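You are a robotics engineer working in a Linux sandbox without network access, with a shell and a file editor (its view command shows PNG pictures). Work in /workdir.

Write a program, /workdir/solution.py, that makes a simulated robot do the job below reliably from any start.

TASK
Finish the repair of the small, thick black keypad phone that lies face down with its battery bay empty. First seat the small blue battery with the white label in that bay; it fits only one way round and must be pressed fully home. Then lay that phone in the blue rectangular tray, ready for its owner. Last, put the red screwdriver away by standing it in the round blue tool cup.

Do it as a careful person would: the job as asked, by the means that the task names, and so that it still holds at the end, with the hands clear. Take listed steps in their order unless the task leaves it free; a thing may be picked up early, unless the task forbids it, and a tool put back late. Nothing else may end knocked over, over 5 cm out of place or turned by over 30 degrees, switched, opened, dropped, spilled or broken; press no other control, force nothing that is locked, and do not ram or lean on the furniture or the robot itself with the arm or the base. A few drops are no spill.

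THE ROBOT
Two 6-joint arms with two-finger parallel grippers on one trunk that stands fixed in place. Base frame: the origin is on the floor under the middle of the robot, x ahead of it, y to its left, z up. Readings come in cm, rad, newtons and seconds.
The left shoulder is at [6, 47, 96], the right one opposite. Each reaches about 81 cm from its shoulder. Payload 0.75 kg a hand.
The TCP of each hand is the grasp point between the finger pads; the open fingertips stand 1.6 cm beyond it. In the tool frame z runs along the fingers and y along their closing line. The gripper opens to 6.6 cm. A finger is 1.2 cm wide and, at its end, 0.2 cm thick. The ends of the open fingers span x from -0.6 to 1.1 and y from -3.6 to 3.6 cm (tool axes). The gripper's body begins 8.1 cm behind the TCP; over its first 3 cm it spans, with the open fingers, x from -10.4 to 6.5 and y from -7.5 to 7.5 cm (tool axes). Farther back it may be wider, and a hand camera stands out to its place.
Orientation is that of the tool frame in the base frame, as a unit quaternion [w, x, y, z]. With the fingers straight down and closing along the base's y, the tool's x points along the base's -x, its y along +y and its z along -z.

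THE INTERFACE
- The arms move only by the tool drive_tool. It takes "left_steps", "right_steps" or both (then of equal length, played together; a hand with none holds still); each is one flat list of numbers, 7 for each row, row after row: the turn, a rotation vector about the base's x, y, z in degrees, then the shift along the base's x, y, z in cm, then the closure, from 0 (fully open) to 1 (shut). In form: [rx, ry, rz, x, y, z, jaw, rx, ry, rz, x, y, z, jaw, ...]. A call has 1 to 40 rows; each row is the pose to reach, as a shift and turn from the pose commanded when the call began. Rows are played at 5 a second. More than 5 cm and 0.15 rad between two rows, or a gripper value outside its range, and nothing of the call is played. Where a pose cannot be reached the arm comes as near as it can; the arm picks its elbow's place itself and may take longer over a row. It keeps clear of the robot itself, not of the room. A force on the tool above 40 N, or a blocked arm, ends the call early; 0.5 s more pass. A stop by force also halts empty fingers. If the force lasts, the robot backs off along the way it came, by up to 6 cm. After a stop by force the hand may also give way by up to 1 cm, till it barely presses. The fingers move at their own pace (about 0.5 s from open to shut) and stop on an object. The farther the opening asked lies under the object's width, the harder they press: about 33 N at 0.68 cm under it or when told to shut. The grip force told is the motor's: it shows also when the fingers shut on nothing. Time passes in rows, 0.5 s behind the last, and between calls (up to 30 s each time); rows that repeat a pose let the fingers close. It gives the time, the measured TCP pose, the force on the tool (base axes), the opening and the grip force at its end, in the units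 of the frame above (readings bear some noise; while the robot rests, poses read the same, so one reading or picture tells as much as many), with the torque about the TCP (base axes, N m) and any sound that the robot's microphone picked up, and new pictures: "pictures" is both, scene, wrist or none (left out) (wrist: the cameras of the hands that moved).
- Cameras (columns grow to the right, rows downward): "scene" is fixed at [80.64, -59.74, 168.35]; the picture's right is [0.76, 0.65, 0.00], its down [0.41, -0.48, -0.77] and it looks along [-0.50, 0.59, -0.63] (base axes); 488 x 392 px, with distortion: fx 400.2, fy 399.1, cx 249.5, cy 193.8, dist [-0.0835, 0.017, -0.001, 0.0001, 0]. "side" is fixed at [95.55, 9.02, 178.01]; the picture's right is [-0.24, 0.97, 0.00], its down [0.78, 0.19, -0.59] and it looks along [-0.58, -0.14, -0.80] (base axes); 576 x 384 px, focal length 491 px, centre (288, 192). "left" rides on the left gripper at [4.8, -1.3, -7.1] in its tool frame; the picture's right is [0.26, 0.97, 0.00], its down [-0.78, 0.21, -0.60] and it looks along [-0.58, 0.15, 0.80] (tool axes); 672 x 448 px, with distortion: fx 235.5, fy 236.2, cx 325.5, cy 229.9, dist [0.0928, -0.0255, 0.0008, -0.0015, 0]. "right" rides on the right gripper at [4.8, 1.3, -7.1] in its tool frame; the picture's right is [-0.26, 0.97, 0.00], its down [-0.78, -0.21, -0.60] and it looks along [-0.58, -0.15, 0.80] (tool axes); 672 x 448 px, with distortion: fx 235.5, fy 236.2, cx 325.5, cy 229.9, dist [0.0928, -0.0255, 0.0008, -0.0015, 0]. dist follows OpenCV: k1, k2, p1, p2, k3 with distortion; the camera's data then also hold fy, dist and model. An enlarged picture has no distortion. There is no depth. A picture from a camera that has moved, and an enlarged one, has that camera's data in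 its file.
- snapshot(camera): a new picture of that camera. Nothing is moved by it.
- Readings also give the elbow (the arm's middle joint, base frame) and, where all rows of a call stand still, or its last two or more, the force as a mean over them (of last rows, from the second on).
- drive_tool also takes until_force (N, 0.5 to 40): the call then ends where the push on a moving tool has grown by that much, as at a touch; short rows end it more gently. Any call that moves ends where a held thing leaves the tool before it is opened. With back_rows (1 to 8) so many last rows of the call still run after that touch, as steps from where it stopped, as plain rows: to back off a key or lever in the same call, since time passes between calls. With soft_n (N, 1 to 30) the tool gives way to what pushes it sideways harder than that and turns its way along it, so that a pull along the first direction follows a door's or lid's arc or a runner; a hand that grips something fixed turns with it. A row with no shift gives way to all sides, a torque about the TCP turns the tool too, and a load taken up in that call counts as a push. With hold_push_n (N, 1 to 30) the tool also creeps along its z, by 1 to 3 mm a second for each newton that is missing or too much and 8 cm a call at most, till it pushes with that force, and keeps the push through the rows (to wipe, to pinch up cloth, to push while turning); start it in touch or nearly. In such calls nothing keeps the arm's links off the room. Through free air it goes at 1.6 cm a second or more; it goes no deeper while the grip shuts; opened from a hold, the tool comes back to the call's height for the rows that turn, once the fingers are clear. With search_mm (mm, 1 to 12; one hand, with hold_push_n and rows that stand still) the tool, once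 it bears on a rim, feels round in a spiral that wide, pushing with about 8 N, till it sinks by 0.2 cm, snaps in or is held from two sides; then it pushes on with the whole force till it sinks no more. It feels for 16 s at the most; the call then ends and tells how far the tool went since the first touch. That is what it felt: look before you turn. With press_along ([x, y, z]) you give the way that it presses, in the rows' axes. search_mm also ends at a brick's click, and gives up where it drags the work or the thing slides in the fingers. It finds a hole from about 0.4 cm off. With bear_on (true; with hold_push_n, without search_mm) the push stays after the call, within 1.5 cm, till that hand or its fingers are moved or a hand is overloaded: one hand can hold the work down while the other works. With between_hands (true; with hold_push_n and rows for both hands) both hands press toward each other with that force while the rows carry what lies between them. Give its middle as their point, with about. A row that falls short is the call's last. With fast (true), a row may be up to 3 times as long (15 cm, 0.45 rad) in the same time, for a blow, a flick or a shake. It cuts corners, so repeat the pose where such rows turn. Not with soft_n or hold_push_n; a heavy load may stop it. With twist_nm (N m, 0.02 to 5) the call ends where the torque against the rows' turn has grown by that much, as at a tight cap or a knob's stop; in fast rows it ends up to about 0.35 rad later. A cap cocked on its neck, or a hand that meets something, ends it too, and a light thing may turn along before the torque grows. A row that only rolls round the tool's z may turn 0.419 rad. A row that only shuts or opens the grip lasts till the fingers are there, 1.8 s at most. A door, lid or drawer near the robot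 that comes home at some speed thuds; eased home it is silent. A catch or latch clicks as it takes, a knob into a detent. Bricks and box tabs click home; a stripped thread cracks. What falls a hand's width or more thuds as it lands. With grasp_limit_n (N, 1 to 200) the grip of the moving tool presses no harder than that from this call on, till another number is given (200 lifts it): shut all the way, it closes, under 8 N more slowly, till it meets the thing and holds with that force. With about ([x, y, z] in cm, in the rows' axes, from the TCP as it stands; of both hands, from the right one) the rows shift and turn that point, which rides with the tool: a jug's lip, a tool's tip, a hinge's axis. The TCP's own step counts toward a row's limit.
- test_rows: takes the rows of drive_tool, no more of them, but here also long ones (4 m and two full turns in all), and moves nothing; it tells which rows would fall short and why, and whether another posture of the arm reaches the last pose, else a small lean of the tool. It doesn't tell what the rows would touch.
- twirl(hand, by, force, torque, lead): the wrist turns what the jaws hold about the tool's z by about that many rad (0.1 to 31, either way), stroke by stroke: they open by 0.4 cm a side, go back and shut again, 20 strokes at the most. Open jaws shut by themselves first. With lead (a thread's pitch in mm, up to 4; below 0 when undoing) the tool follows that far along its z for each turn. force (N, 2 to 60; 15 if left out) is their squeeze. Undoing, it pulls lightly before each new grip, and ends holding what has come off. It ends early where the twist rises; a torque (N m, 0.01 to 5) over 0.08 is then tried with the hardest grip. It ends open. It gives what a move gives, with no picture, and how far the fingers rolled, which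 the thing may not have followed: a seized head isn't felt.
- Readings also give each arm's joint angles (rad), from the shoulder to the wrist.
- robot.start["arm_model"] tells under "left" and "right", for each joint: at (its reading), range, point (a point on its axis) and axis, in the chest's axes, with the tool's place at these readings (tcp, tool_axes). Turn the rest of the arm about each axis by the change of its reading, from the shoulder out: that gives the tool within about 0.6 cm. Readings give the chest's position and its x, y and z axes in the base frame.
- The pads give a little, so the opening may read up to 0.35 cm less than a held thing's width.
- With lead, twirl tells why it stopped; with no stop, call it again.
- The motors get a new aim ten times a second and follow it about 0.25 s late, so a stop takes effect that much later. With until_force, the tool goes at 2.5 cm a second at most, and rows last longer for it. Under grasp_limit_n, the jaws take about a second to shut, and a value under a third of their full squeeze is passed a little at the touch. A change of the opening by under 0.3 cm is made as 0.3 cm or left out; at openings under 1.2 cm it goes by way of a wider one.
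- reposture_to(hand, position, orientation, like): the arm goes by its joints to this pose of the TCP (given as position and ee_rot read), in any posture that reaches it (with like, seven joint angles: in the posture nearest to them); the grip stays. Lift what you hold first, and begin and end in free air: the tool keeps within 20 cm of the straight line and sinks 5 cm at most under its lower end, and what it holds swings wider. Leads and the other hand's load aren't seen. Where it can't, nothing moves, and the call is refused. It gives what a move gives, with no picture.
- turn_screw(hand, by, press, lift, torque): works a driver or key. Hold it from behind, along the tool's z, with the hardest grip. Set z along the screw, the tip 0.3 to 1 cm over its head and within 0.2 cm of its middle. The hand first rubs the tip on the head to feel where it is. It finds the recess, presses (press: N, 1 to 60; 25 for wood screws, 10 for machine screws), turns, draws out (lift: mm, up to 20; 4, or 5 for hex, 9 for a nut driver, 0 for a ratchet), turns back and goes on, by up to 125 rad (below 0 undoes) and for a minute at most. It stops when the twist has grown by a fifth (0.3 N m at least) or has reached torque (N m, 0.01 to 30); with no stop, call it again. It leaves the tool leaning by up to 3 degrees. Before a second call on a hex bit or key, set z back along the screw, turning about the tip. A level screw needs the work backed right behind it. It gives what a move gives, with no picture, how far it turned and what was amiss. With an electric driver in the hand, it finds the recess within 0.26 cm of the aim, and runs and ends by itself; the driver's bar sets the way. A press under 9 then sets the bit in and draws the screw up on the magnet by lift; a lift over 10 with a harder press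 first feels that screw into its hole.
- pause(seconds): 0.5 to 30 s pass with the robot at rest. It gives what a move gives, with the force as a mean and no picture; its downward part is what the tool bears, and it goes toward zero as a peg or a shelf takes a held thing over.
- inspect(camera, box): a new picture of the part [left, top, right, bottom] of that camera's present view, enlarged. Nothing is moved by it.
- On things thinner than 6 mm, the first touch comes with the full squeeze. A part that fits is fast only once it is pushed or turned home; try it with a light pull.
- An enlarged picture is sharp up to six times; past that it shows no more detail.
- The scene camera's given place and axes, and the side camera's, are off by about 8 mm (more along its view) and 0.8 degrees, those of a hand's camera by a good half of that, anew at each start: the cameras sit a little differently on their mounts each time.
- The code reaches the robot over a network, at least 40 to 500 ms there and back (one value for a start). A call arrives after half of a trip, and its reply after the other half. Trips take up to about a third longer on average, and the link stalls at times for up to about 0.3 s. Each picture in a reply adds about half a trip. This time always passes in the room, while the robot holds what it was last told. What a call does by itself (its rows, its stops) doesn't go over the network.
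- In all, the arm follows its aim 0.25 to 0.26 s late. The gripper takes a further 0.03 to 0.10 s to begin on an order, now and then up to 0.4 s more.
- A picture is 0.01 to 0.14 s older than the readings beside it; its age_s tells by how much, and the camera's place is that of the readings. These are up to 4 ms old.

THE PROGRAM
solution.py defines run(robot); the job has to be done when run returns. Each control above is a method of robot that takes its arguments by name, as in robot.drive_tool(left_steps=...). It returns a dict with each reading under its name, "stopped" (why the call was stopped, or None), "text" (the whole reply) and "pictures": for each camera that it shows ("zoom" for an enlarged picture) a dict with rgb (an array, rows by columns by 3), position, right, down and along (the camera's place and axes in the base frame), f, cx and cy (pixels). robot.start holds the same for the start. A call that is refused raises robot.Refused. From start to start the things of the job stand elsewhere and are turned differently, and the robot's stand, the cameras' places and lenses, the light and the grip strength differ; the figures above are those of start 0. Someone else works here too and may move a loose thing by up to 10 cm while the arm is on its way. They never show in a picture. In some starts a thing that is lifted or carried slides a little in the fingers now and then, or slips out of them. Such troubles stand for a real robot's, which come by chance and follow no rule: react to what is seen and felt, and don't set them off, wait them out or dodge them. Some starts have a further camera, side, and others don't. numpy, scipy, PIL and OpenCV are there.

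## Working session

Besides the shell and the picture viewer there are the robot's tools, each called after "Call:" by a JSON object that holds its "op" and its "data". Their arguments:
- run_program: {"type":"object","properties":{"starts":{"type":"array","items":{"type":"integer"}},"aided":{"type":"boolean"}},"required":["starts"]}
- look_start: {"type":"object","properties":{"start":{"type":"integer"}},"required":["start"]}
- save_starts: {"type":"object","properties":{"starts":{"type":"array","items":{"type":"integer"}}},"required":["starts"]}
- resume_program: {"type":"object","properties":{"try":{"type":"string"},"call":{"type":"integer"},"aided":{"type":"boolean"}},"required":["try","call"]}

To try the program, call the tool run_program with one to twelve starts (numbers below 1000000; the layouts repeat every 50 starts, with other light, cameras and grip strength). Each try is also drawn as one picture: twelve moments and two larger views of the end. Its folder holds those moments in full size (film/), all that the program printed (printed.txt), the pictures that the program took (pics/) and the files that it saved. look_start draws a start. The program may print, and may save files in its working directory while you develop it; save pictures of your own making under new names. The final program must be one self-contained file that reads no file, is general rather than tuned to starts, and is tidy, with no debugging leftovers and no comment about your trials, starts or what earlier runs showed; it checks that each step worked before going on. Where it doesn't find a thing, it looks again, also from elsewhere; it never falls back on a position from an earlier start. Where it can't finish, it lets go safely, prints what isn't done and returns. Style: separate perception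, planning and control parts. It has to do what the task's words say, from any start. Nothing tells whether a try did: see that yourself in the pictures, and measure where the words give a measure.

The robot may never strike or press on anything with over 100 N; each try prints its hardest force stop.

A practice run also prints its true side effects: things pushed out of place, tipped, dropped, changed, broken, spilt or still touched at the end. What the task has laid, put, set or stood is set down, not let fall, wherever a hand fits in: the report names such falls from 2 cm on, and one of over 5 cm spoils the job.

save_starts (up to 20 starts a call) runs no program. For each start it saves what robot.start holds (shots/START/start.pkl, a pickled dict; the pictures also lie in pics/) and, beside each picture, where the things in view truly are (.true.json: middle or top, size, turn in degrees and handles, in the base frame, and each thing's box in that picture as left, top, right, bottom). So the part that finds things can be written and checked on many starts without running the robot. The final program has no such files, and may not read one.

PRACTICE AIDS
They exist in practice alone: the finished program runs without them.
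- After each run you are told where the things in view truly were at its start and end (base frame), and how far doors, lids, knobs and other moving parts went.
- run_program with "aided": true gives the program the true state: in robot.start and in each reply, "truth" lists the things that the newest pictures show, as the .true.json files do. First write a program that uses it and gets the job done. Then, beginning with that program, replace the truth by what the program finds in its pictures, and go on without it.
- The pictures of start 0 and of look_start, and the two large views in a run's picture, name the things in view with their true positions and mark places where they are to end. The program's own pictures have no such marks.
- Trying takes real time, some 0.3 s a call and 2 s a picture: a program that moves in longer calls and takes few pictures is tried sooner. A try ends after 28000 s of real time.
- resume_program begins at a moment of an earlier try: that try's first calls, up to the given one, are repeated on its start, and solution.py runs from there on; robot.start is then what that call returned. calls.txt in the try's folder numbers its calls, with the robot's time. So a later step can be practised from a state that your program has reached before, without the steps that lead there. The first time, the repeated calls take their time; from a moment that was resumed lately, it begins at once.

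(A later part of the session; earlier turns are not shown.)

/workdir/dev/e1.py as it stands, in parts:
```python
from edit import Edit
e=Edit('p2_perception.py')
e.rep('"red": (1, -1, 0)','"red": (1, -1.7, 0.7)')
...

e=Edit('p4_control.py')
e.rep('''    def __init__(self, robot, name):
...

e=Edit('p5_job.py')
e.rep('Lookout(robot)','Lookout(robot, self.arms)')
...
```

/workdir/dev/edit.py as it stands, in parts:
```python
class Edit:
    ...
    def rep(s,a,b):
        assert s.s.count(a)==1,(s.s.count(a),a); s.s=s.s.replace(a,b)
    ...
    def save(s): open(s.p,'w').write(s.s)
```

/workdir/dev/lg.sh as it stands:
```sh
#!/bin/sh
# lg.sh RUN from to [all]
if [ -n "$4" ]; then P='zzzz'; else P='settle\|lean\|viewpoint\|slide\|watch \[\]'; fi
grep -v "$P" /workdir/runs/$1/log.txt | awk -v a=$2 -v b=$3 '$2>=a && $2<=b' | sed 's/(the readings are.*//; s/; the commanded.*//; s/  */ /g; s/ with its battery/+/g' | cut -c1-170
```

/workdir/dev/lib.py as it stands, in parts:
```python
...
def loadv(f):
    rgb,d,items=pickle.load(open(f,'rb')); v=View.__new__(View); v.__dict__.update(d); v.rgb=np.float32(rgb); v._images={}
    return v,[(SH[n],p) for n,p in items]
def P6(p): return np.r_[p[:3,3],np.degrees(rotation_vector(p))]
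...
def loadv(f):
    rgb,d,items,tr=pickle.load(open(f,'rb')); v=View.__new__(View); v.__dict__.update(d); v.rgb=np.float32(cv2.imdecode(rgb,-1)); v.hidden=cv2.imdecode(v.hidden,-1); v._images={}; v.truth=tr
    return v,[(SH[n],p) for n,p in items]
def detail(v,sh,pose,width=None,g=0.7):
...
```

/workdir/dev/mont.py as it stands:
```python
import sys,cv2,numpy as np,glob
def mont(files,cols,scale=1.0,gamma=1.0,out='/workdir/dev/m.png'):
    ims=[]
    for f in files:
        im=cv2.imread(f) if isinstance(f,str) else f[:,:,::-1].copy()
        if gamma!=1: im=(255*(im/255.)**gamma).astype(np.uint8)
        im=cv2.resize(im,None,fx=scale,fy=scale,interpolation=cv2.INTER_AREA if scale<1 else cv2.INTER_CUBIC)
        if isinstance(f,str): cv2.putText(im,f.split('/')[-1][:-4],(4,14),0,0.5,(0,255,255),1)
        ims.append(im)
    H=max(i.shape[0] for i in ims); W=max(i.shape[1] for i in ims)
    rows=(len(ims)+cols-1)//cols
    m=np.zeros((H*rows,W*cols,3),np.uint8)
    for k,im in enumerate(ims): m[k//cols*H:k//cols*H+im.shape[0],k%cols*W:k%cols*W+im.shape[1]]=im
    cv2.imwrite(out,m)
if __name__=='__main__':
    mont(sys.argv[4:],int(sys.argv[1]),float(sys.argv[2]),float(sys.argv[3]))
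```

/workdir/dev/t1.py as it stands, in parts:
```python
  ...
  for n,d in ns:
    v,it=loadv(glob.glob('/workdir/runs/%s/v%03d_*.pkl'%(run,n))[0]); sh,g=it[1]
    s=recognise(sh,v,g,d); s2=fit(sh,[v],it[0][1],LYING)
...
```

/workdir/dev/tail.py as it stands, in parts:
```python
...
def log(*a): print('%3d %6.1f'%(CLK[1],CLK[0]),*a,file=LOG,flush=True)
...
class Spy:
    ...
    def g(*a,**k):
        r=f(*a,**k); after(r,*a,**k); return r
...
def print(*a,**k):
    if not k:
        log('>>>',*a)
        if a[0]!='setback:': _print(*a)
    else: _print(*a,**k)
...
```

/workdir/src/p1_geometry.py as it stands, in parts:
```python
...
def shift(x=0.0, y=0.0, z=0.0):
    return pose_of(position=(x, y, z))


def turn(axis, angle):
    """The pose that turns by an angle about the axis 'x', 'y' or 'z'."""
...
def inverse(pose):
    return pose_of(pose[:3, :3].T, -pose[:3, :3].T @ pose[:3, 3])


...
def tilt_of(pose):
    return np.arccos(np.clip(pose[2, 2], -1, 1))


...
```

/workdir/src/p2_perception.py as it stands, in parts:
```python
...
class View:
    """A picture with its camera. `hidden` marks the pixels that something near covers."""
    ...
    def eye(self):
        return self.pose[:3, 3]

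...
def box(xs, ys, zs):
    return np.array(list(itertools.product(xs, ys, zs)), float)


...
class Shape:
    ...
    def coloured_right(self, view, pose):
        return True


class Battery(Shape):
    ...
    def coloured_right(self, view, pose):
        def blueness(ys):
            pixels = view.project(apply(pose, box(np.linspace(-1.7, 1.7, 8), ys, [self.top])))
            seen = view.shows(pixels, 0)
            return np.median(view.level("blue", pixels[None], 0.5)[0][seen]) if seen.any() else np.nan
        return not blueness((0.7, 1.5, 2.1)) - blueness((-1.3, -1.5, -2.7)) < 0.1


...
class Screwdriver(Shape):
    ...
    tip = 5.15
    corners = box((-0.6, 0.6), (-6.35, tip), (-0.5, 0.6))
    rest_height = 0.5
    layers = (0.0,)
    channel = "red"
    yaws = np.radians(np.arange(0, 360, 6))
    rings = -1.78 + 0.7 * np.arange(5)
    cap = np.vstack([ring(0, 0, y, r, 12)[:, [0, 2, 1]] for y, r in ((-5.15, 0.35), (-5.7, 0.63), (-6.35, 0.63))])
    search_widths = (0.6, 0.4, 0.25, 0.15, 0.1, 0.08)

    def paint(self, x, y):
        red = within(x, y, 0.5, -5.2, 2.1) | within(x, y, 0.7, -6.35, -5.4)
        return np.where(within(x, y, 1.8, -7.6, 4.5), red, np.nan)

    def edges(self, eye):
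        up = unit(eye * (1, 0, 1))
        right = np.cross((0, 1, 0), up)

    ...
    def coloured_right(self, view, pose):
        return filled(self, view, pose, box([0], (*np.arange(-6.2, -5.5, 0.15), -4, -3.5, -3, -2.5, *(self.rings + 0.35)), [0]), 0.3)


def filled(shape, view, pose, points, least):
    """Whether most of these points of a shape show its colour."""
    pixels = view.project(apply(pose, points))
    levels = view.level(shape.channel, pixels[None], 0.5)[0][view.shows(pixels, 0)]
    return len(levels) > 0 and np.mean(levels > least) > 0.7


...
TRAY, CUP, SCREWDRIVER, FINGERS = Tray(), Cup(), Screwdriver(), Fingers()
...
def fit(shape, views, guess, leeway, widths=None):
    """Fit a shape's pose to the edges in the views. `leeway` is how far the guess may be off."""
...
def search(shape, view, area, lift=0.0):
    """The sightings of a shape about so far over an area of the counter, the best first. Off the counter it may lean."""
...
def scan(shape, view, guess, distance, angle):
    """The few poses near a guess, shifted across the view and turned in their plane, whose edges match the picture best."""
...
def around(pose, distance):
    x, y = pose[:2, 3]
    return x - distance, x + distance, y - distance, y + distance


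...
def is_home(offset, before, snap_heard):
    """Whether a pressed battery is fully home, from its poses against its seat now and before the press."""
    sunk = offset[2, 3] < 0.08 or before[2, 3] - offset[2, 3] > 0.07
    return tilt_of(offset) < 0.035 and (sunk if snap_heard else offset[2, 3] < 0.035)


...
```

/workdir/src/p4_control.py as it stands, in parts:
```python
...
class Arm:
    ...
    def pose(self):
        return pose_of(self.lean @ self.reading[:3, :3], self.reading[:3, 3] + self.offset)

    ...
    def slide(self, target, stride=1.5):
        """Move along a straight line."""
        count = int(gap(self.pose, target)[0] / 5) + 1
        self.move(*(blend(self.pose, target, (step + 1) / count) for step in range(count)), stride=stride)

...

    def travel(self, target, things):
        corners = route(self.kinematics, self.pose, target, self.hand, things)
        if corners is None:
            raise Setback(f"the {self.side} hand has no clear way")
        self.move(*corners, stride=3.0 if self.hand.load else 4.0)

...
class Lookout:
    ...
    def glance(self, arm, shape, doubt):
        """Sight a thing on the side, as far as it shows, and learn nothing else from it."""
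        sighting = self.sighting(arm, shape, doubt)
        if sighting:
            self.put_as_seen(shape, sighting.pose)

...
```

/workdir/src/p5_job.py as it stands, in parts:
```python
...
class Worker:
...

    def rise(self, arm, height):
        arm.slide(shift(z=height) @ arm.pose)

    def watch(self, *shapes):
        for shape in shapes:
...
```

View /workdir/dev/m.png

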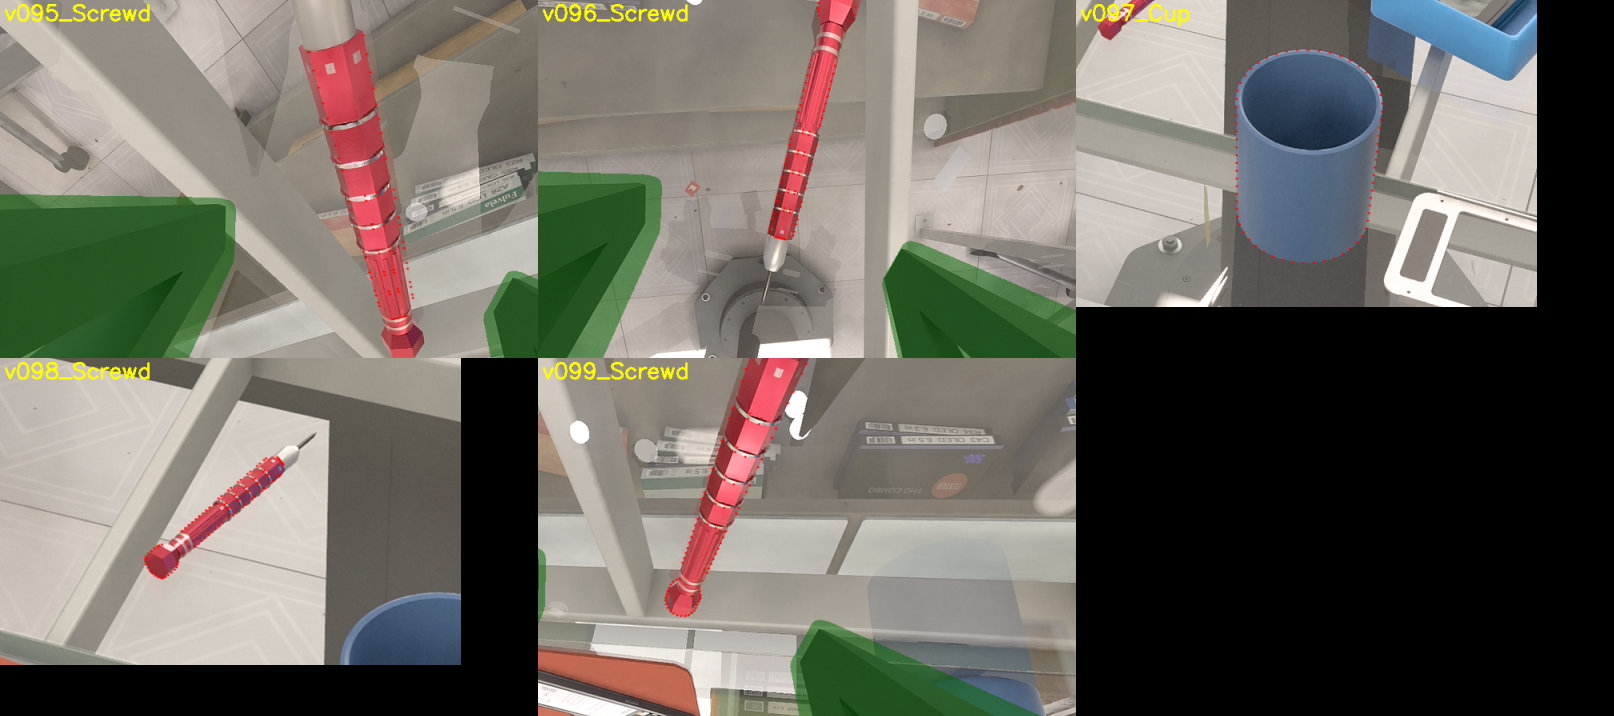

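```bash
cd /workdir/dev; grep -n "Screwd\|>>>" ../runs/018_start33/log.txt | sed 's/  */ /g' | cut -c1-170 | head -40; echo; grep -h "_Screwd" ../runs/018_*/log.txt | awk '{for(i=1;i<=NF;i++) if($i=="sup") print $(i+1)}' | sort | uniq -c
```

```text
11: 10 17.6 v005_Screwd doubt 2.0 sup 0.76 seen 1.00 delta [ 0.21 -4.9 -0.37 -0.74 1.61 -178.83] TRUE err (-1.3 -0.7 0.0) foot 89.9
12: 11 17.6 v006_Screwd doubt 2.0 sup 0.72 seen 1.00 delta [ 0.01 0.14 -0.17 1.86 -0.32 -2.96] TRUE err (-1.2 -0.7 0.2) foot 89.9
79: 59 106.8 >>> setback: the battery slipped out of the fingers
108: 80 137.4 >>> setback: the battery slipped out of the fingers
116: 90 163.5 v030_Screwd doubt 2.948433173115641 sup 0.72 seen 0.59 delta [ 0.57 -0.24 0.27 0.17 1.22 -0.27] TRUE err (-0.4 0.3 -0.2) foot 89.9
127: 99 177.2 v035_Screwd doubt 2.2617548984286677 sup 0.78 seen 1.00 delta [ 0.02 0.51 0.63 1.12 0.3 -0.11] TRUE err (-0.8 0.5 -0.3) foot 89.9
142:111 201.6 v039_Screwd_FAIL doubt 2.666063788086146
258:196 352.9 >>> setback: the phone has moved
315:235 417.8 >>> setback: the phone with its battery slipped out of the fingers
322:242 425.0 v079_Screwd_FAIL doubt 2.0
328:246 430.0 v081_Screwd doubt 1.6 sup 0.89 seen 0.20 delta [-0.26 -0.62 -1.68 13.59 -1.05 2.4 ] TRUE err (-0.3 0.0 1.9) foot 89.9
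404:301 538.4 v095_Screwd doubt 1.6 sup 0.61 seen 0.79 delta [ 0.21 -2.01 2.49 1.62 21.01 174.48] TRUE err (1.6 -0.7 178.5) foot 89.9
406:301 538.4 >>> setback: the screwdriver has moved
411:306 554.7 v096_Screwd doubt 2.0141420376402803 sup 0.80 seen 0.81 delta [ 0.19 -2.2 -0.47 0.09 1.26 -179.58] TRUE err (-0.5 -0.1 -1.1) foot 89.9
413:306 554.7 >>> setback: the screwdriver has moved
416:311 566.2 v098_Screwd doubt 2.0 sup 0.76 seen 1.00 delta [ 0.26 -1.83 -0.28 0.44 -1.59 179.58] TRUE err (-1.1 -0.7 -0.1) foot 89.9
421:315 586.9 v099_Screwd doubt 2.0 sup 0.93 seen 0.89 delta [0.07 0.39 0.31 3.08 0.68 0.53] TRUE err (-0.9 0.0 0.5) foot 89.9
430:322 594.2 v102_Screwd doubt 0.8 sup 0.93 seen 1.00 delta [-0.02 -0.08 -0.03 -0.37 0.05 0.15] TRUE err (-0.6 -0.0 0.1) foot 89.9
457:345 651.5 v105_Screwd doubt 2.0283034884185023 sup 0.67 seen 0.89 delta [ 0.2 0.08 0.15 -0.26 0.18 -2.93] TRUE err (0.1 0.3 -1.0) foot 89.9
466:352 659.0 v108_Screwd doubt 0.8 sup 0.68 seen 1.00 delta [-0.02 -0.04 -0.08 -0.93 -0.07 -0.05] TRUE err (0.1 0.3 -1.0) foot 89.9
506:383 735.4 >>> Done: the battery is home, the phone lies in the tray and the screwdriver stands in the cup.

      3 0.61
      3 0.67
      3 0.68
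      1 0.70
      2 0.71
      3 0.72
      1 0.73
      3 0.76
      2 0.77
      7 0.78
      1 0.79
      4 0.80
      3 0.81
      6 0.82
      2 0.83
      2 0.84
      4 0.85
      4 0.87
      1 0.88
      4 0.89
      2 0.91
      3 0.93
      2 0.94
      2 0.95
      1 0.96
```

```bash
cd /workdir/dev; cat lib.py; cat t_views.py; cat edit.py
```

```text
import glob
for f in sorted(glob.glob('/workdir/src/p*.py')): exec(compile(open(f).read(),f,'exec'))
import pickle, json, os, sys, time
from mont import mont
np.set_printoptions(suppress=True,precision=2,linewidth=170)
def overlay(view,items,g=0.7):
    im=(255*(view.rgb/255.)**g).astype(np.uint8).copy()
    im[view.hidden>0]=im[view.hidden>0]//2+np.uint8([0,50,0])
    for (shape,pose),c in zip(items,[(255,0,0),(255,255,0),(0,255,0),(0,255,255),(255,0,255)]*9):
        e=shape.edges(apply(inverse(pose),view.eye))
        for u in view.project(apply(pose,e[:,:3])):
            if abs(u).max()<3000: cv2.circle(im,(int(u[0]*16),int(u[1]*16)),12,c,-1,cv2.LINE_AA,4)
    return im
NAMES={'battery':'blue battery','phone':'keypad phone','tray':'blue parts tray','cup':'blue tool cup','screwdriver':'red screwdriver'}
def true_pose(t,shape):
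    t=t.get(NAMES[shape.name])
    return None if t is None else flat_pose(*t['centre'][:2],np.radians(t['yaw']))@shift(z=shape.rest_height)
SH={s.name:s for s in (BATTERY,PHONE,LOADED_PHONE,TRAY,CUP,SCREWDRIVER)}
def loadv(f):
    rgb,d,items=pickle.load(open(f,'rb')); v=View.__new__(View); v.__dict__.update(d); v.rgb=np.float32(rgb); v._images={}
    return v,[(SH[n],p) for n,p in items]
def P6(p): return np.r_[p[:3,3],np.degrees(rotation_vector(p))]
SH={type(s).__name__:s for s in (BATTERY,PHONE,PHONE_BACK,LOADED_PHONE,TRAY,CUP,SCREWDRIVER)}
def loadv(f):
    rgb,d,items,tr=pickle.load(open(f,'rb')); v=View.__new__(View); v.__dict__.update(d); v.rgb=np.float32(cv2.imdecode(rgb,-1)); v.hidden=cv2.imdecode(v.hidden,-1); v._images={}; v.truth=tr
    return v,[(SH[n],p) for n,p in items]
def detail(v,sh,pose,width=None,g=0.7):
    im=(255*(v.rgb/255.)**g).astype(np.uint8).copy(); im[v.hidden>0]=im[v.hidden>0]//2+np.uint8([0,50,0])
    m=measure_edges(sh,v,pose,width or sh.search_widths[-1])
    if m is None: return im
    pts,nor,tg,found,rad=m[:5]; px=v.project(apply(pose,pts)); miss=np.sum((px-tg)*nor,1)/rad
    for u,f,mm in zip(px,found,miss):
        c=(0,255,0) if f and abs(mm)<0.45 else (255,160,0) if f else (255,0,0)
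        cv2.circle(im,(int(u[0]*16),int(u[1]*16)),24,c,-1,cv2.LINE_AA,4)
    return im
# t_views.py RUNGLOB PATTERN : re-run recognition on saved views
from lib import *
import re
out={}
for run in sorted(glob.glob('/workdir/runs/'+sys.argv[1])):
    for l in open(run+'/log.txt'):
        m=re.search(r'(v\d+_\w+)( doubt ([\d.]+))?( sup ([\d.]+))?',l)
        if not m or not re.search(sys.argv[2],m.group(1)) or 'red' in m.group(1): continue
        if int(m.group(1)[1:4])>int(sys.argv[3]): break
        v,it=loadv(run+'/'+m.group(1)+'.pkl'); sh,g=it[1]; t0=time.time()
        r=recognise_held(sh,v,g) if 'held' in m.group(1) else recognise(sh,v,g,float(m.group(3)))
        t=v.truth.get(NAMES[sh.name.split()[0]]); far=v.eye[2]>140
        err=None if (r is None or t is None or 'held' in m.group(1)) else np.r_[r.pose[:2,3]-t['centre'][:2],0 if sh is CUP else (np.degrees(yaw_of(r.pose))-t['yaw']+90)%180-90 if sh is TRAY else (np.degrees(yaw_of(r.pose))-t['yaw']+180)%360-180]
        gerr=99 if t is None else np.linalg.norm(g[:2,3]-t['centre'][:2])
        out.setdefault((type(sh).__name__,'held' if 'held' in m.group(1) else 'far' if far else 'near'),[]).append((r.support if r else 0,time.time()-t0,gerr))
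        bad=(r is None and (gerr<4.5 or 'held' in m.group(1))) or (err is not None and (abs(err[:2]).max()>2.5 or abs(err[2])>8))
        if bad or len(sys.argv)>4: print(run[-8:],m.group(1),'far' if far else '','old',m.group(5),'new',r and '%.2f %.2f'%(r.support,r.seen),err,'gerr %.1f'%gerr,P6(inverse(g)@r.pose) if r else '')
for k,r in out.items():
    r=np.array(r); ok=r[:,0]>0; print(k,len(r),'ok',ok.sum(),'sup pct',np.percentile(r[ok,0],(0,10,50)) if ok.any() else '','t %.2f'%r[:,1].mean())
class Edit:
    def __init__(s,p): s.p='/workdir/src/'+p; s.s=open(s.p).read()
    def rep(s,a,b):
        assert s.s.count(a)==1,(s.s.count(a),a); s.s=s.s.replace(a,b)
    def span(s,a,b,new):
        i=s.s.index(a); j=len(s.s) if b is None else s.s.index(b,i+1); s.s=s.s[:i]+new+s.s[j:]
    def save(s): open(s.p,'w').write(s.s)
```

```bash
cd /workdir/dev; cat > t_sd.py <<'EOF'
from lib import *
ims=[]
for run,n in (('018_start33',105),('018_start33',108),('018_start49',59),('018_start49',65),('018_start33',98),('018_start33',81),('018_start49',58),('018_start49',60)):
    f=glob.glob('/workdir/runs/%s/v%03d_*.pkl'%(run,n))[0]; v,it=loadv(f)
    im=detail(v,it[0][0],it[0][1]); cv2.putText(im,run[-2:]+os.path.basename(f)[:-4],(5,25),0,0.9,(255,255,0),2); ims.append(im)
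mont(ims,3,0.9)
EOF
python t_sd.py
```

```text
(no output)
```

View /workdir/dev/m.png

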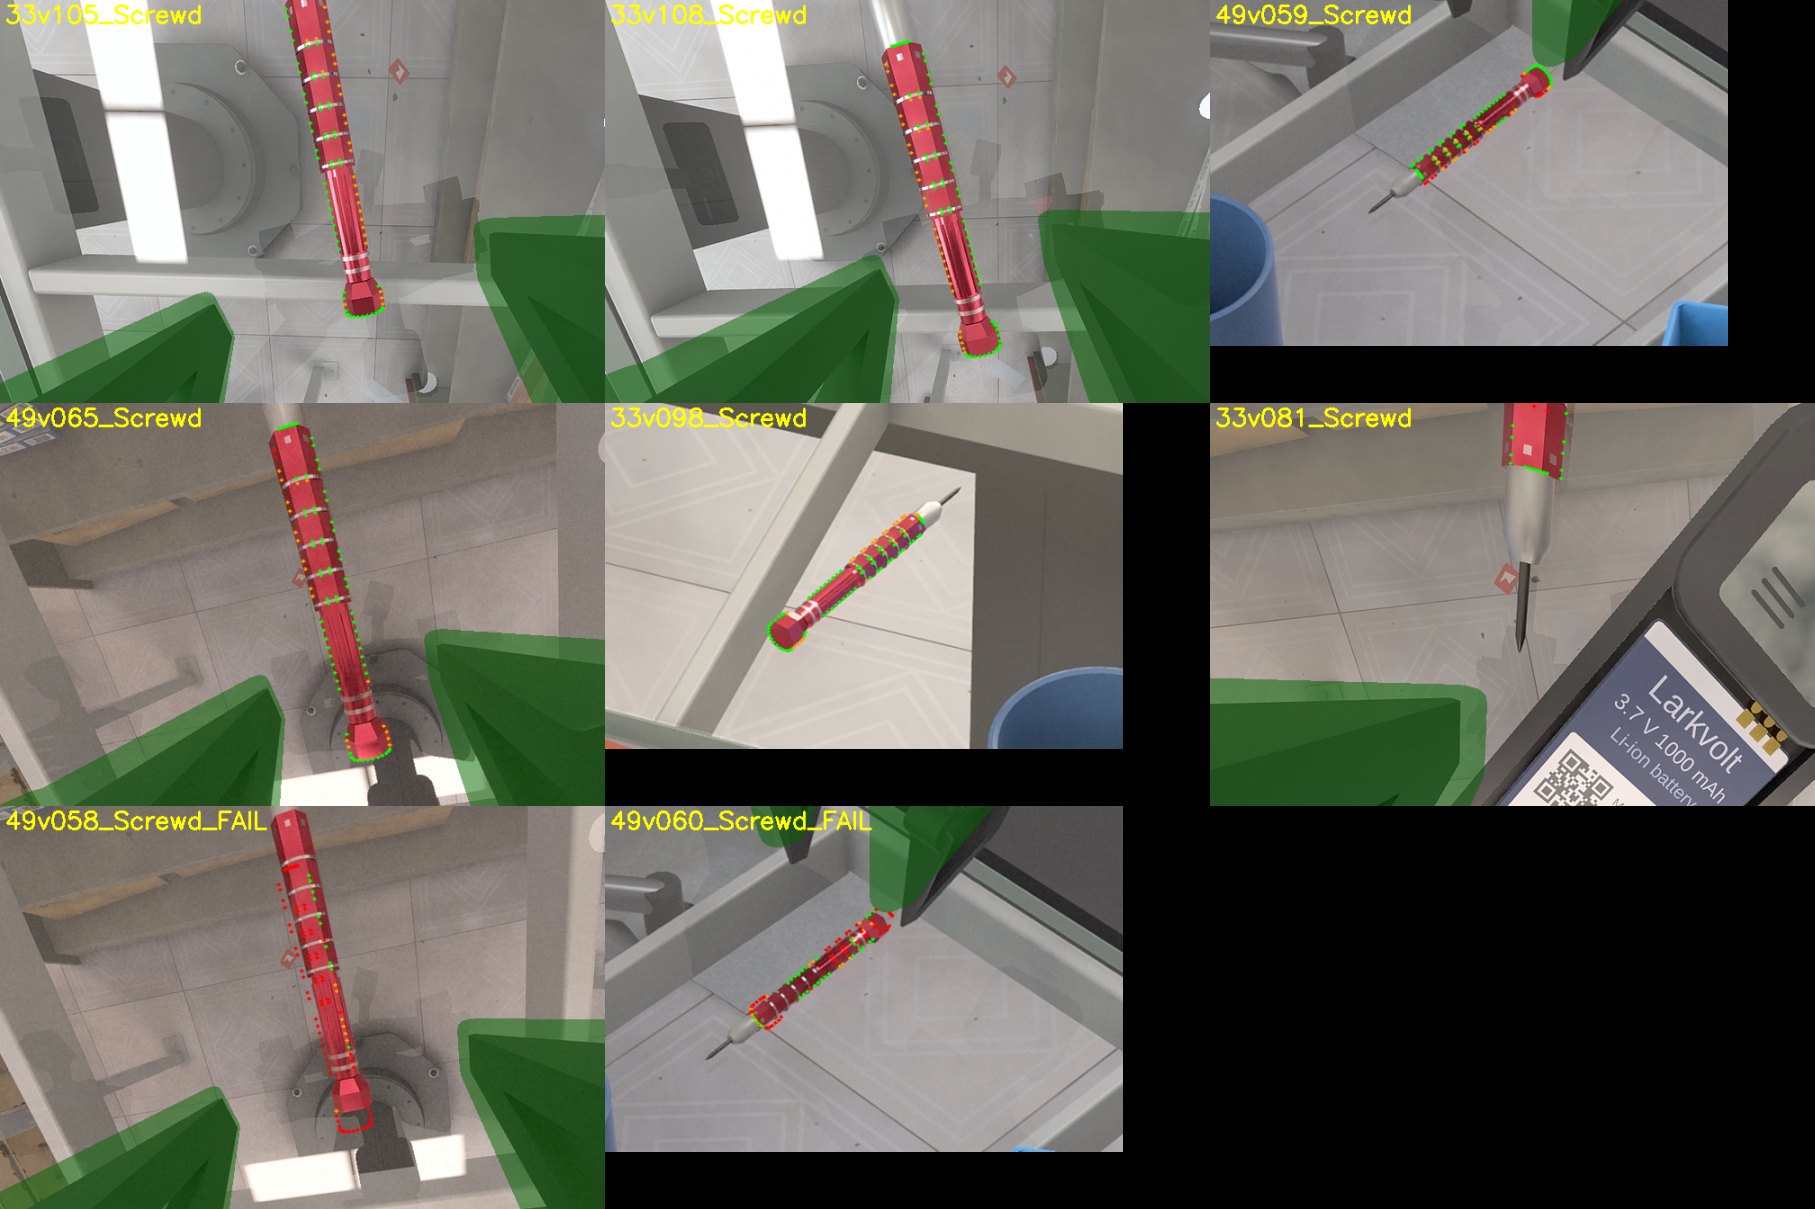

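```bash
cd /workdir/dev; cat > t_sd2.py <<'EOF'
from lib import *
import re
data=[]
for run in sorted(glob.glob('/workdir/runs/01[5-8]_*')):
    if not os.path.exists(run+'/log.txt'): continue
    for l in open(run+'/log.txt'):
        m=re.search(r'(v\d+_Screwd) doubt ([\d.]+) sup ([\d.]+) seen ([\d.]+).*TRUE err \(([-\d.]+) ([-\d.]+) ([-\d.]+)\) foot ([\d.]+)',l)
        if m and abs(float(m.group(7)))<8 and float(m.group(4))>0.5 and float(m.group(8))<90.1: data.append(run+'/'+m.group(1)+'.pkl')
print(len(data))
old=View.image
def variant(cap):
    def image(self,channel,blur):
        if channel!='red' or cap is None: return old(self,channel,blur)
        blur=round(2*blur)/2
        if ('r',blur) not in self._images:
            light=self.rgb@np.float32((0.4,0.45,0.15)); plain=np.clip(self.rgb@np.float32((1,-1.7,0.7))/(light+15),0,cap)/cap*np.float32(light.mean()+10)
            self._images['r',blur]=cv2.GaussianBlur(plain,(0,0),blur) if blur else plain
        return self._images['r',blur]
    View.image=image
for cap,ws in ((None,(0.25,0.15,0.1,0.08)),(None,(0.25,0.15,0.12)),(0.4,(0.25,0.15,0.1,0.08)),(0.6,(0.25,0.15,0.1,0.08)),(0.8,(0.25,0.15,0.1,0.08)),(0.6,(0.25,0.15,0.12))):
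    variant(cap); R=[]
    for f in data:
        v,it=loadv(f); p=it[0][1]
        a=fit(SCREWDRIVER,[v],p,(2,2,1,0.08,0.08,0.24),ws)
        b=max((fit(SCREWDRIVER,[v],p@shift(y=-4.25+d)@turn('z',np.pi),(2,2,1,0.08,0.08,0.24),(0.4,)+ws) for d in (-0.35,0,0.35)),key=lambda s:s.support)
        R.append((a.support,b.support,v.eye[2]>140,*P6(inverse(p)@a.pose)))
    R=np.array(R)
    for far in (0,1):
        r=R[R[:,2]==far]; print(cap,ws[-1],'far' if far else 'near',len(r),'true',np.percentile(r[:,0],(0,10,50)),'flip',np.percentile(r[:,1],(50,90,100)),'min margin %.2f'%(r[:,0]-r[:,1]).min(),'d',np.median(r[:,3:],0))
EOF
time python t_sd2.py
```

```text
156
None 0.08 near 108 true [0.67 0.75 0.82] flip [0.47 0.53 0.59] min margin 0.16 d [ 0.    0.   -0.   -0.    0.04 -0.  ]
None 0.08 far 48 true [0.58 0.71 0.8 ] flip [0.43 0.51 0.57] min margin 0.19 d [ 0.01  0.01  0.01  0.01  0.01 -0.06]
None 0.12 near 108 true [0.81 0.86 0.93] flip [0.52 0.58 0.63] min margin 0.21 d [ 0.   -0.    0.   -0.02  0.02 -0.  ]
None 0.12 far 48 true [0.71 0.81 0.86] flip [0.5  0.56 0.61] min margin 0.23 d [ 0.01  0.    0.01  0.    0.01 -0.05]
0.4 0.08 near 108 true [0.5  0.57 0.68] flip [0.42 0.49 0.59] min margin 0.02 d [ 0.   -0.    0.11 -0.23 -0.03  0.03]
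0.4 0.08 far 48 true [0.43 0.65 0.77] flip [0.41 0.48 0.5 ] min margin 0.11 d [ 0.03  0.01  0.2  -0.69  0.01 -0.18]
0.6 0.08 near 108 true [0.56 0.61 0.79] flip [0.44 0.51 0.55] min margin 0.11 d [-0.01 -0.    0.06 -0.1  -0.02  0.04]
0.6 0.08 far 48 true [0.59 0.71 0.83] flip [0.42 0.46 0.49] min margin 0.19 d [ 0.    0.    0.11 -0.24  0.03 -0.12]
0.8 0.08 near 108 true [0.56 0.68 0.84] flip [0.44 0.51 0.57] min margin 0.12 d [-0.   -0.    0.04 -0.19  0.08  0.03]
0.8 0.08 far 48 true [0.7  0.74 0.82] flip [0.42 0.48 0.52] min margin 0.24 d [ 0.    0.    0.06 -0.08 -0.01 -0.09]
0.6 0.12 near 108 true [0.64 0.73 0.92] flip [0.49 0.55 0.59] min margin 0.15 d [-0.01 -0.    0.05 -0.06  0.02  0.03]
0.6 0.12 far 48 true [0.66 0.79 0.96] flip [0.49 0.54 0.56] min margin 0.24 d [ 0.01 -0.    0.11 -0.31  0.02 -0.16]
real	1m20.238s
user	1m19.614s
sys	0m0.708s
```

```bash
cd /workdir; sed -n 160,200p runs/018_start33/calls.txt | cut -c1-260
```

```text
160 290.1 s drive_tool
161 291.8 s drive_tool
162 295.7 s drive_tool
163 297.9 s drive_tool
164 299.6 s drive_tool
165 301.6 s drive_tool
166 302.1 s inspect
167 302.8 s inspect
168 304.6 s drive_tool
169 307.1 s drive_tool
170 308.9 s drive_tool
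171 310.6 s drive_tool
172 314.6 s drive_tool
173 316.7 s drive_tool
174 318.4 s drive_tool
175 320.7 s drive_tool
176 321.1 s inspect
177 321.8 s inspect
178 323.8 s drive_tool
179 326.3 s drive_tool
180 328.1 s drive_tool
181 329.8 s drive_tool
182 333.7 s drive_tool
183 335.9 s drive_tool
184 337.7 s drive_tool
185 340.3 s drive_tool
186 340.7 s inspect
187 341.8 s inspect
188 342.9 s inspect
189 344.0 s snapshot
190 345.0 s inspect
191 346.7 s inspect
192 347.8 s inspect
193 349.1 s inspect
194 350.1 s inspect
195 352.9 s drive_tool
196 353.4 s inspect
197 355.4 s drive_tool
198 356.8 s drive_tool
199 359.3 s drive_tool
200 359.7 s inspect
```

```bash
cd /workdir/dev; grep -h "PRESS\|HEARD" ../runs/01[5-8]_*/log.txt | awk '{print $3,$4,$5}' | sort | uniq -c; ./lg.sh 018_start36 105 215
```

```text
     33 HEARD snap 
      1 HEARD thud 
      1 PRESS 16 True
      1 PRESS 24 True
     14 PRESS 3 False
      1 PRESS 3 True
     34 PRESS 8 True
 61 109.0 travel right [34.43 -8.5 94.05] err [ 0.15 0.07 -0.47] 0.4 q [ 0.92 0.64 1.15 0.04 1.32 -1.71]
 62 109.0 v022_Phone doubt 0.6 sup 0.97 seen 0.71 delta [-0.02 0.04 -0. 0.15 0.47 -0.17] TRUE err (-0.1 0.2 -0.5) foot 90.0
 63 112.7 STOPPED stopped in row 8 (right hand): the held thing left the tool
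 63 112.7 >>> setback: the battery slipped out of the fingers
 66 114.3 v023_Batter doubt 2.0 sup 0.98 seen 1.00 delta [-0.02 0. 0.01 -0.26 1.39 0.24] TRUE err (-0.1 0.2 -0.3) foot 90.8
 68 118.5 travel right [33.99 -7.78 96.13] err [ 0.07 0.05 -0.53] 0.8 q [ 0.93 0.65 1.08 0.04 1.41 -1.64]
 69 118.5 v024_PhoneB doubt 2.06208823322188 sup 0.96 seen 0.87 delta [-0. 0.04 -0.07 0.59 -0.49 0.3 ] TRUE err (-0.1 0.2 -0.2) foot 90.0
 70 118.5 v025_Batter doubt 2.0 sup 1.00 seen 1.00 delta [ 0.01 -0. 0.07 -0.59 0.43 -0.31] TRUE err (-0.1 0.2 -0.4) foot 90.8
 70 118.5 BAY False [-1. 0.06 0.39 -0.63 9.9 -3.08]
 70 118.5 detour [ 33.6 -18.41 90. 0. 0. 60. ] 7.063157476927944
 70 118.5 PLAN battery right cost 6.3 y 0.0 tilt 6 roll -11 cam -1 goal tilt 13
 72 127.3 travel right [34.14 -7.87 96.74] err [ 0.13 -0.11 -0.15] 0.5 q [ 0.88 0.61 1.11 0.15 1.37 -1.7 ]
 73 127.3 v026_PhoneB doubt 2.1988030815006363 sup 0.90 seen 0.87 delta [ 0.02 -0.1 0.18 -0.37 0.09 -0.25] TRUE err (0.0 0.1 -0.4) foot 90.0
 74 127.3 v027_Batter doubt 2.0 sup 1.00 seen 1.00 delta [ 0.03 0.05 -0.07 0.3 -0.12 0.2 ] TRUE err (-0.1 0.2 -0.4) foot 90.8
 76 127.3 v028_Cup doubt 2.0 sup 0.99 seen 1.00 delta [ 0.01 0.1 0.14 -0.47 0.19 8.52] TRUE err (-0.8 -1.1 98.2) foot 90.0
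 78 127.3 v029_Tray doubt 2.0 sup 0.86 seen 1.00 delta [ 0.03 0.05 0.06 0.09 0.03 -0.01] TRUE err (-0.9 -0.9 0.1) foot 90.0
 78 127.3 PLAN battery right cost 7.1 y 0.0 tilt 6 roll -11 cam -1 goal tilt 13
 80 134.7 travel right [34.17 -7.84 94.17] err [-0.09 0.05 0.24] 0.4 q [ 0.89 0.62 1.17 0.15 1.3 -1.72]
 81 134.7 v030_PhoneB doubt 0.8 sup 0.96 seen 0.82 delta [ 0.04 0.03 -0.07 -0.16 0.03 -0.08] TRUE err (-0.0 0.2 -0.5) foot 90.0
 82 134.7 v031_Batter doubt 0.8 sup 1.00 seen 1.00 delta [-0.02 -0.05 0.05 0.24 0. -0.01] TRUE err (-0.1 0.2 -0.5) foot 90.8
 86 140.8 v032_PhoneB doubt 0.3 sup 0.94 seen 0.81 delta [ 0.02 -0. -0.02 -0.13 0.04 -0.11] TRUE err (-0.0 0.2 -0.6) foot 90.0
 87 140.8 v033_Batter doubt 0.3 sup 1.00 seen 1.00 delta [-0. 0. 0. 0.11 0.02 0.07] TRUE err (-0.1 0.2 -0.5) foot 90.8
 88 143.4 GRIP 0.0
 88 143.4 >>> setback: the grip missed the battery
 92 147.4 v034_Batter doubt 2.0 sup 0.91 seen 1.00 delta [ 0. 0.01 -0.01 0.05 0.09 0.04] TRUE err (-0.1 0.2 -0.8) foot 91.0
 94 152.4 travel right [34.96 -6.27 95.64] err [0.03 0.05 0.61] 0.7 q [ 0.94 0.69 0.99 0.04 1.42 -1.71]
 95 152.4 v035_PhoneB doubt 2.136580502622662 sup 0.93 seen 1.00 delta [ 0.57 0.07 -0.02 0.3 -0.25 4.3 ] TRUE err (-0.1 0.2 -0.3) foot 90.0
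 96 152.4 v036_Batter doubt 2.0 sup 0.91 seen 1.00 delta [-0.72 -0. -0.02 -0.16 0.33 -4.02] TRUE err (-0.1 0.2 -0.5) foot 91.0
 96 152.4 BAY True [ 0.05 -0.03 0.13 0.07 0.56 -2.18]
 99 157.8 travel right [34.85 -6.37 95.07] err [-0. 0.01 -0.01] 0.1 q [ 0.94 0.69 1.02 0.04 1.39 -1.75]
100 157.8 v037_PhoneB doubt 1.2 sup 0.88 seen 1.00 delta [-0.02 0.02 -0.03 -0.02 0.38 -0.04] TRUE err (-0.1 0.2 -0.4) foot 90.0
101 157.8 v038_Batter doubt 1.2 sup 0.91 seen 1.00 delta [ 0.01 0. 0.01 0.15 -0.33 -0.06] TRUE err (-0.1 0.2 -0.6) foot 91.0
101 157.8 BAY True [ 0.06 -0.03 0.14 0.21 0.23 -2.24]
104 166.5 HEARD snap
104 166.5 FORCE right [7.3, 8.1, 12.1]
104 166.5 PRESS 8 True h 1.48
107 172.0 travel right [34.84 -6.35 95.07] err [0.07 0.15 0.1 ] 0.2 q [ 0.94 0.7 1.01 0.05 1.4 -1.75]
108 172.0 v039_PhoneB doubt 1.2 sup 0.90 seen 1.00 delta [ 0.03 -0.01 0.01 -0.01 0.04 0.08] TRUE err (-0.1 0.2 -0.3) foot 90.0
109 172.0 v040_Batter doubt 1.2 sup 0.91 seen 1.00 delta [-0.05 -0. -0.12 -0.03 0.01 0.02] TRUE err (-0.1 0.3 -0.5) foot 90.9
109 172.0 BAY True [ 0. -0.03 0.02 0.18 0.24 -2.22]
109 172.0 TRAY False [-14.07 -30.18 0. 0. 0. 65.57]
109 172.0 PLAN phone+ left cost 3.9 y -0.2 tilt -18 roll 0 cam -1 goal tilt 18
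110 181.3 travel right [ 25. -40.9 113. ] err [0.43 0.13 0.42] 2.5 q [ 0.28 -0.25 1.56 0.03 1.88 0.3 ]
113 194.1 travel left [33.28 -5.58 96.18] err [-0.04 0.21 0.22] 0.9 q [-1.16 0.93 0.6 0.2 1.39 2.41]
114 194.1 v041_Loaded doubt 2.2058606834127046 sup 0.88 seen 1.00 delta [ 0.08 -0.39 -0.16 -0.11 -3.27 -3.34] TRUE err (0.3 0.1 -3.6) foot 90.0
116 194.1 v042_Cup doubt 2.0 sup 0.99 seen 1.00 delta [ 0. 0.07 0.1 -0.22 0.16 0.93] TRUE err (-0.7 -0.8 90.5) foot 90.0
118 194.1 v043_Tray doubt 2.0 sup 0.86 seen 1.00 delta [ 0.02 0.04 0.05 0.05 0.02 -0. ] TRUE err (-0.9 -0.9 0.1) foot 90.0
118 194.1 PLAN phone+ left cost 4.0 y -0.2 tilt -18 roll 0 cam -1 goal tilt 18
120 200.7 travel left [33.51 -5.96 93.68] err [-0.29 0.1 -0.18] 0.3 q [-1.17 0.97 0.64 0.24 1.33 2.45]
121 200.7 v044_Loaded doubt 0.8 sup 0.88 seen 0.95 delta [ 0.01 -0.03 -0.02 -0.27 0.11 0.03] TRUE err (0.2 -0.2 -3.6) foot 90.0
```

```bash
cd /workdir/dev; python - <<'EOF'
from edit import Edit
e=Edit('p2_perception.py')
e.rep("""    search_widths = (0.6, 0.4, 0.25, 0.15, 0.1, 0.08)
""","""    least_support = 0.67
    search_widths = (0.6, 0.4, 0.25, 0.15, 0.12)
""")
e.rep("""    sunk = offset[2, 3] < 0.08 or before[2, 3] - offset[2, 3] > 0.07
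    return tilt_of(offset) < 0.035 and (sunk if snap_heard else offset[2, 3] < 0.035)
""","""    if snap_heard:
        return tilt_of(offset) < 0.06 and (offset[2, 3] < 0.11 or before[2, 3] - offset[2, 3] > 0.07)
    return tilt_of(offset) < 0.03 and offset[2, 3] < 0.035
""")
e.save()
e=Edit('p4_control.py')
e.rep("""        \"\"\"Sight a thing on the side, as far as it shows, and learn nothing else from it.\"\"\"
        sighting = self.sighting(arm, shape, doubt)
        if sighting:
""","""        \"\"\"Sight a thing on the side, if enough of it shows, and learn nothing else from it.\"\"\"
        sighting = self.sighting(arm, shape, doubt)
        if sighting and sighting.seen > 0.45:
""")
e.rep("""    def travel(self, target, things):""","""    def rise(self, height):
        \"\"\"Move straight up. After a press that takes several goes, since the soft joints unwind first.\"\"\"
        target = shift(z=height) @ self.pose
        for _ in range(6):
            self.slide(target)
            if target[2, 3] - self.pose[2, 3] < 0.3 + 0.2 * height:
                break

    def travel(self, target, things):""")
e.save()
e=Edit('p5_job.py')
e.rep("""    def rise(self, arm, height):
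        arm.slide(shift(z=height) @ arm.pose)

""","")
import re
e.s=re.sub(r"(self|worker)\.rise\(arm, ","arm.rise(",e.s)
e.save()
EOF
grep -n "rise(" ../src/*.py; ./build.sh dev/tail.py; python t_views.py '01[78]_*' Screwd 999 | tail -20
```

```text
../src/p4_control.py:110:    def rise(self, height):
../src/p5_job.py:134:            arm.rise(1.0)
../src/p5_job.py:175:        arm.rise(2.0)
../src/p5_job.py:194:        arm.rise(3.0)
../src/p5_job.py:216:        arm.rise(5.0)
../src/p5_job.py:261:                    arm.rise(2.5)
../src/p5_job.py:324:        arm.rise(2.0)
../src/p5_job.py:340:        arm.rise(2.0)
../src/p5_job.py:362:            arm.rise(2.0)
../src/p5_job.py:387:        arm.rise(IN_TRAY.rise + 0.5)
_start13 v063_Screwd_FAIL  old None new None None gerr 1.0 
_start14 v005_Screwd_FAIL far old None new None None gerr 3.4 
7_start6 v007_Screwd_FAIL  old None new None None gerr 0.9 
7_start6 v011_Screwd_FAIL  old None new None None gerr 0.9 
7_start6 v039_Screwd_FAIL  old None new None None gerr 0.9 
7_start6 v042_Screwd_FAIL  old None new None None gerr 0.9 
7_start9 v005_Screwd_FAIL far old None new None None gerr 0.4 
7_start9 v006_Screwd_FAIL far old None new None None gerr 4.0 
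_start14 v006_Screwd_FAIL far old None new None None gerr 3.4 
_start33 v039_Screwd_FAIL  old None new None None gerr 1.0 
_start33 v079_Screwd_FAIL  old None new None None gerr 1.0 
_start33 v095_Screwd  old 0.61 new 0.74 0.79 [  1.65  -0.71 178.43] gerr 0.9 [  0.19  -2.05   2.46   1.67  21.22 174.41]
_start47 v040_Screwd_FAIL  old None new None None gerr 0.5 
_start47 v043_Screwd_FAIL  old None new None None gerr 0.5 
_start49 v038_Screwd_FAIL  old None new None None gerr 0.2 
_start49 v058_Screwd_FAIL  old None new None None gerr 0.2 
_start49 v060_Screwd_FAIL far old None new None None gerr 3.7 
8_start9 v006_Screwd_FAIL far old None new None None gerr 4.0 
('Screwdriver', 'far') 41 ok 33 sup pct [0.68 0.76 0.84] t 0.22
('Screwdriver', 'near') 112 ok 96 sup pct [0.74 0.86 0.93] t 0.11
```

```bash
cd /workdir/dev; python - <<'EOF'
from edit import Edit
e=Edit('p2_perception.py')
e.rep("""        return filled(self, view, pose, box([0], (*np.arange(-6.2, -5.5, 0.15), -4, -3.5, -3, -2.5, *(self.rings + 0.35)), [0]), 0.3)
""","""        red = box([0], (*np.arange(-6.2, -5.5, 0.15), -4, -3.5, -3, -2.5, *(self.rings + 0.35)), [0])
        return filled(self, view, pose, red, 0.3) and not filled(self, view, pose, box([0], (3.0, 3.3, 3.6), [0]), 0.3)
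""")
e.save()
EOF
cat > t_one.py <<'EOF'
from lib import *
f=glob.glob('/workdir/runs/%s*/v%03d_*.pkl'%(sys.argv[1],int(sys.argv[2])))[0]; v,it=loadv(f); sh,g=it[1]; doubt=float(sys.argv[3])
angle = 0.02 + 0.03 * doubt
leeway = (doubt + 0.3, doubt + 0.3, 0.2 + 0.4 * doubt, angle, angle, 3 * angle)
ims=[]
def show(tag,s): print(tag,'%.2f %.2f'%(s.support,s.seen),sh.coloured_right(v,s.pose),P6(inverse(g)@s.pose)); ims.append(detail(v,sh,s.pose))
show('direct',fit(sh,[v],g,leeway))
for st in [g]+scan(sh,v,g,doubt+0.6,2*angle): print('  start',P6(inverse(g)@st)); show('scan',fit(sh,[v],st,leeway,sh.search_widths[2:]))
for s in search(sh,v,around(g,doubt+2),g[2,3]-90-sh.rest_height): show('search',s)
mont(ims,3,0.8)
EOF
python t_one.py 018_start49 58 2.12
```

```text
direct 0.58 1.00 True [ 0.26  0.45 -0.99  2.37  0.09 -1.59]
  start [0. 0. 0. 0. 0. 0.]
scan 0.58 1.00 True [ 0.01  0.45 -0.98  2.36 -0.13  1.49]
  start [ 0.11  0.46 -0.17  0.    0.    0.  ]
scan 0.46 1.00 False [ 0.1   0.58 -0.63  0.56 -0.04  0.86]
  start [ 0.27  1.14 -0.43  0.    0.    0.  ]
scan 0.49 1.00 True [ 0.29  1.27 -0.67 -1.44  0.03 -1.61]
  start [ 0.24  2.12 -0.75  0.    0.   -2.25]
scan 0.58 0.89 True [ 0.28  2.25 -1.2   0.96 -0.01 -1.07]
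  start [ 0.32 -0.81  0.22  0.    0.   -2.25]
scan 0.43 1.00 False [ 0.26 -0.71  0.19  0.23  0.06 -1.74]
search 0.48 1.00 True [  0.09  -3.54  -0.05  -0.05   0.15 175.97]
search 0.52 0.71 True [0.36 2.88 0.64 0.44 0.01 0.25]
```

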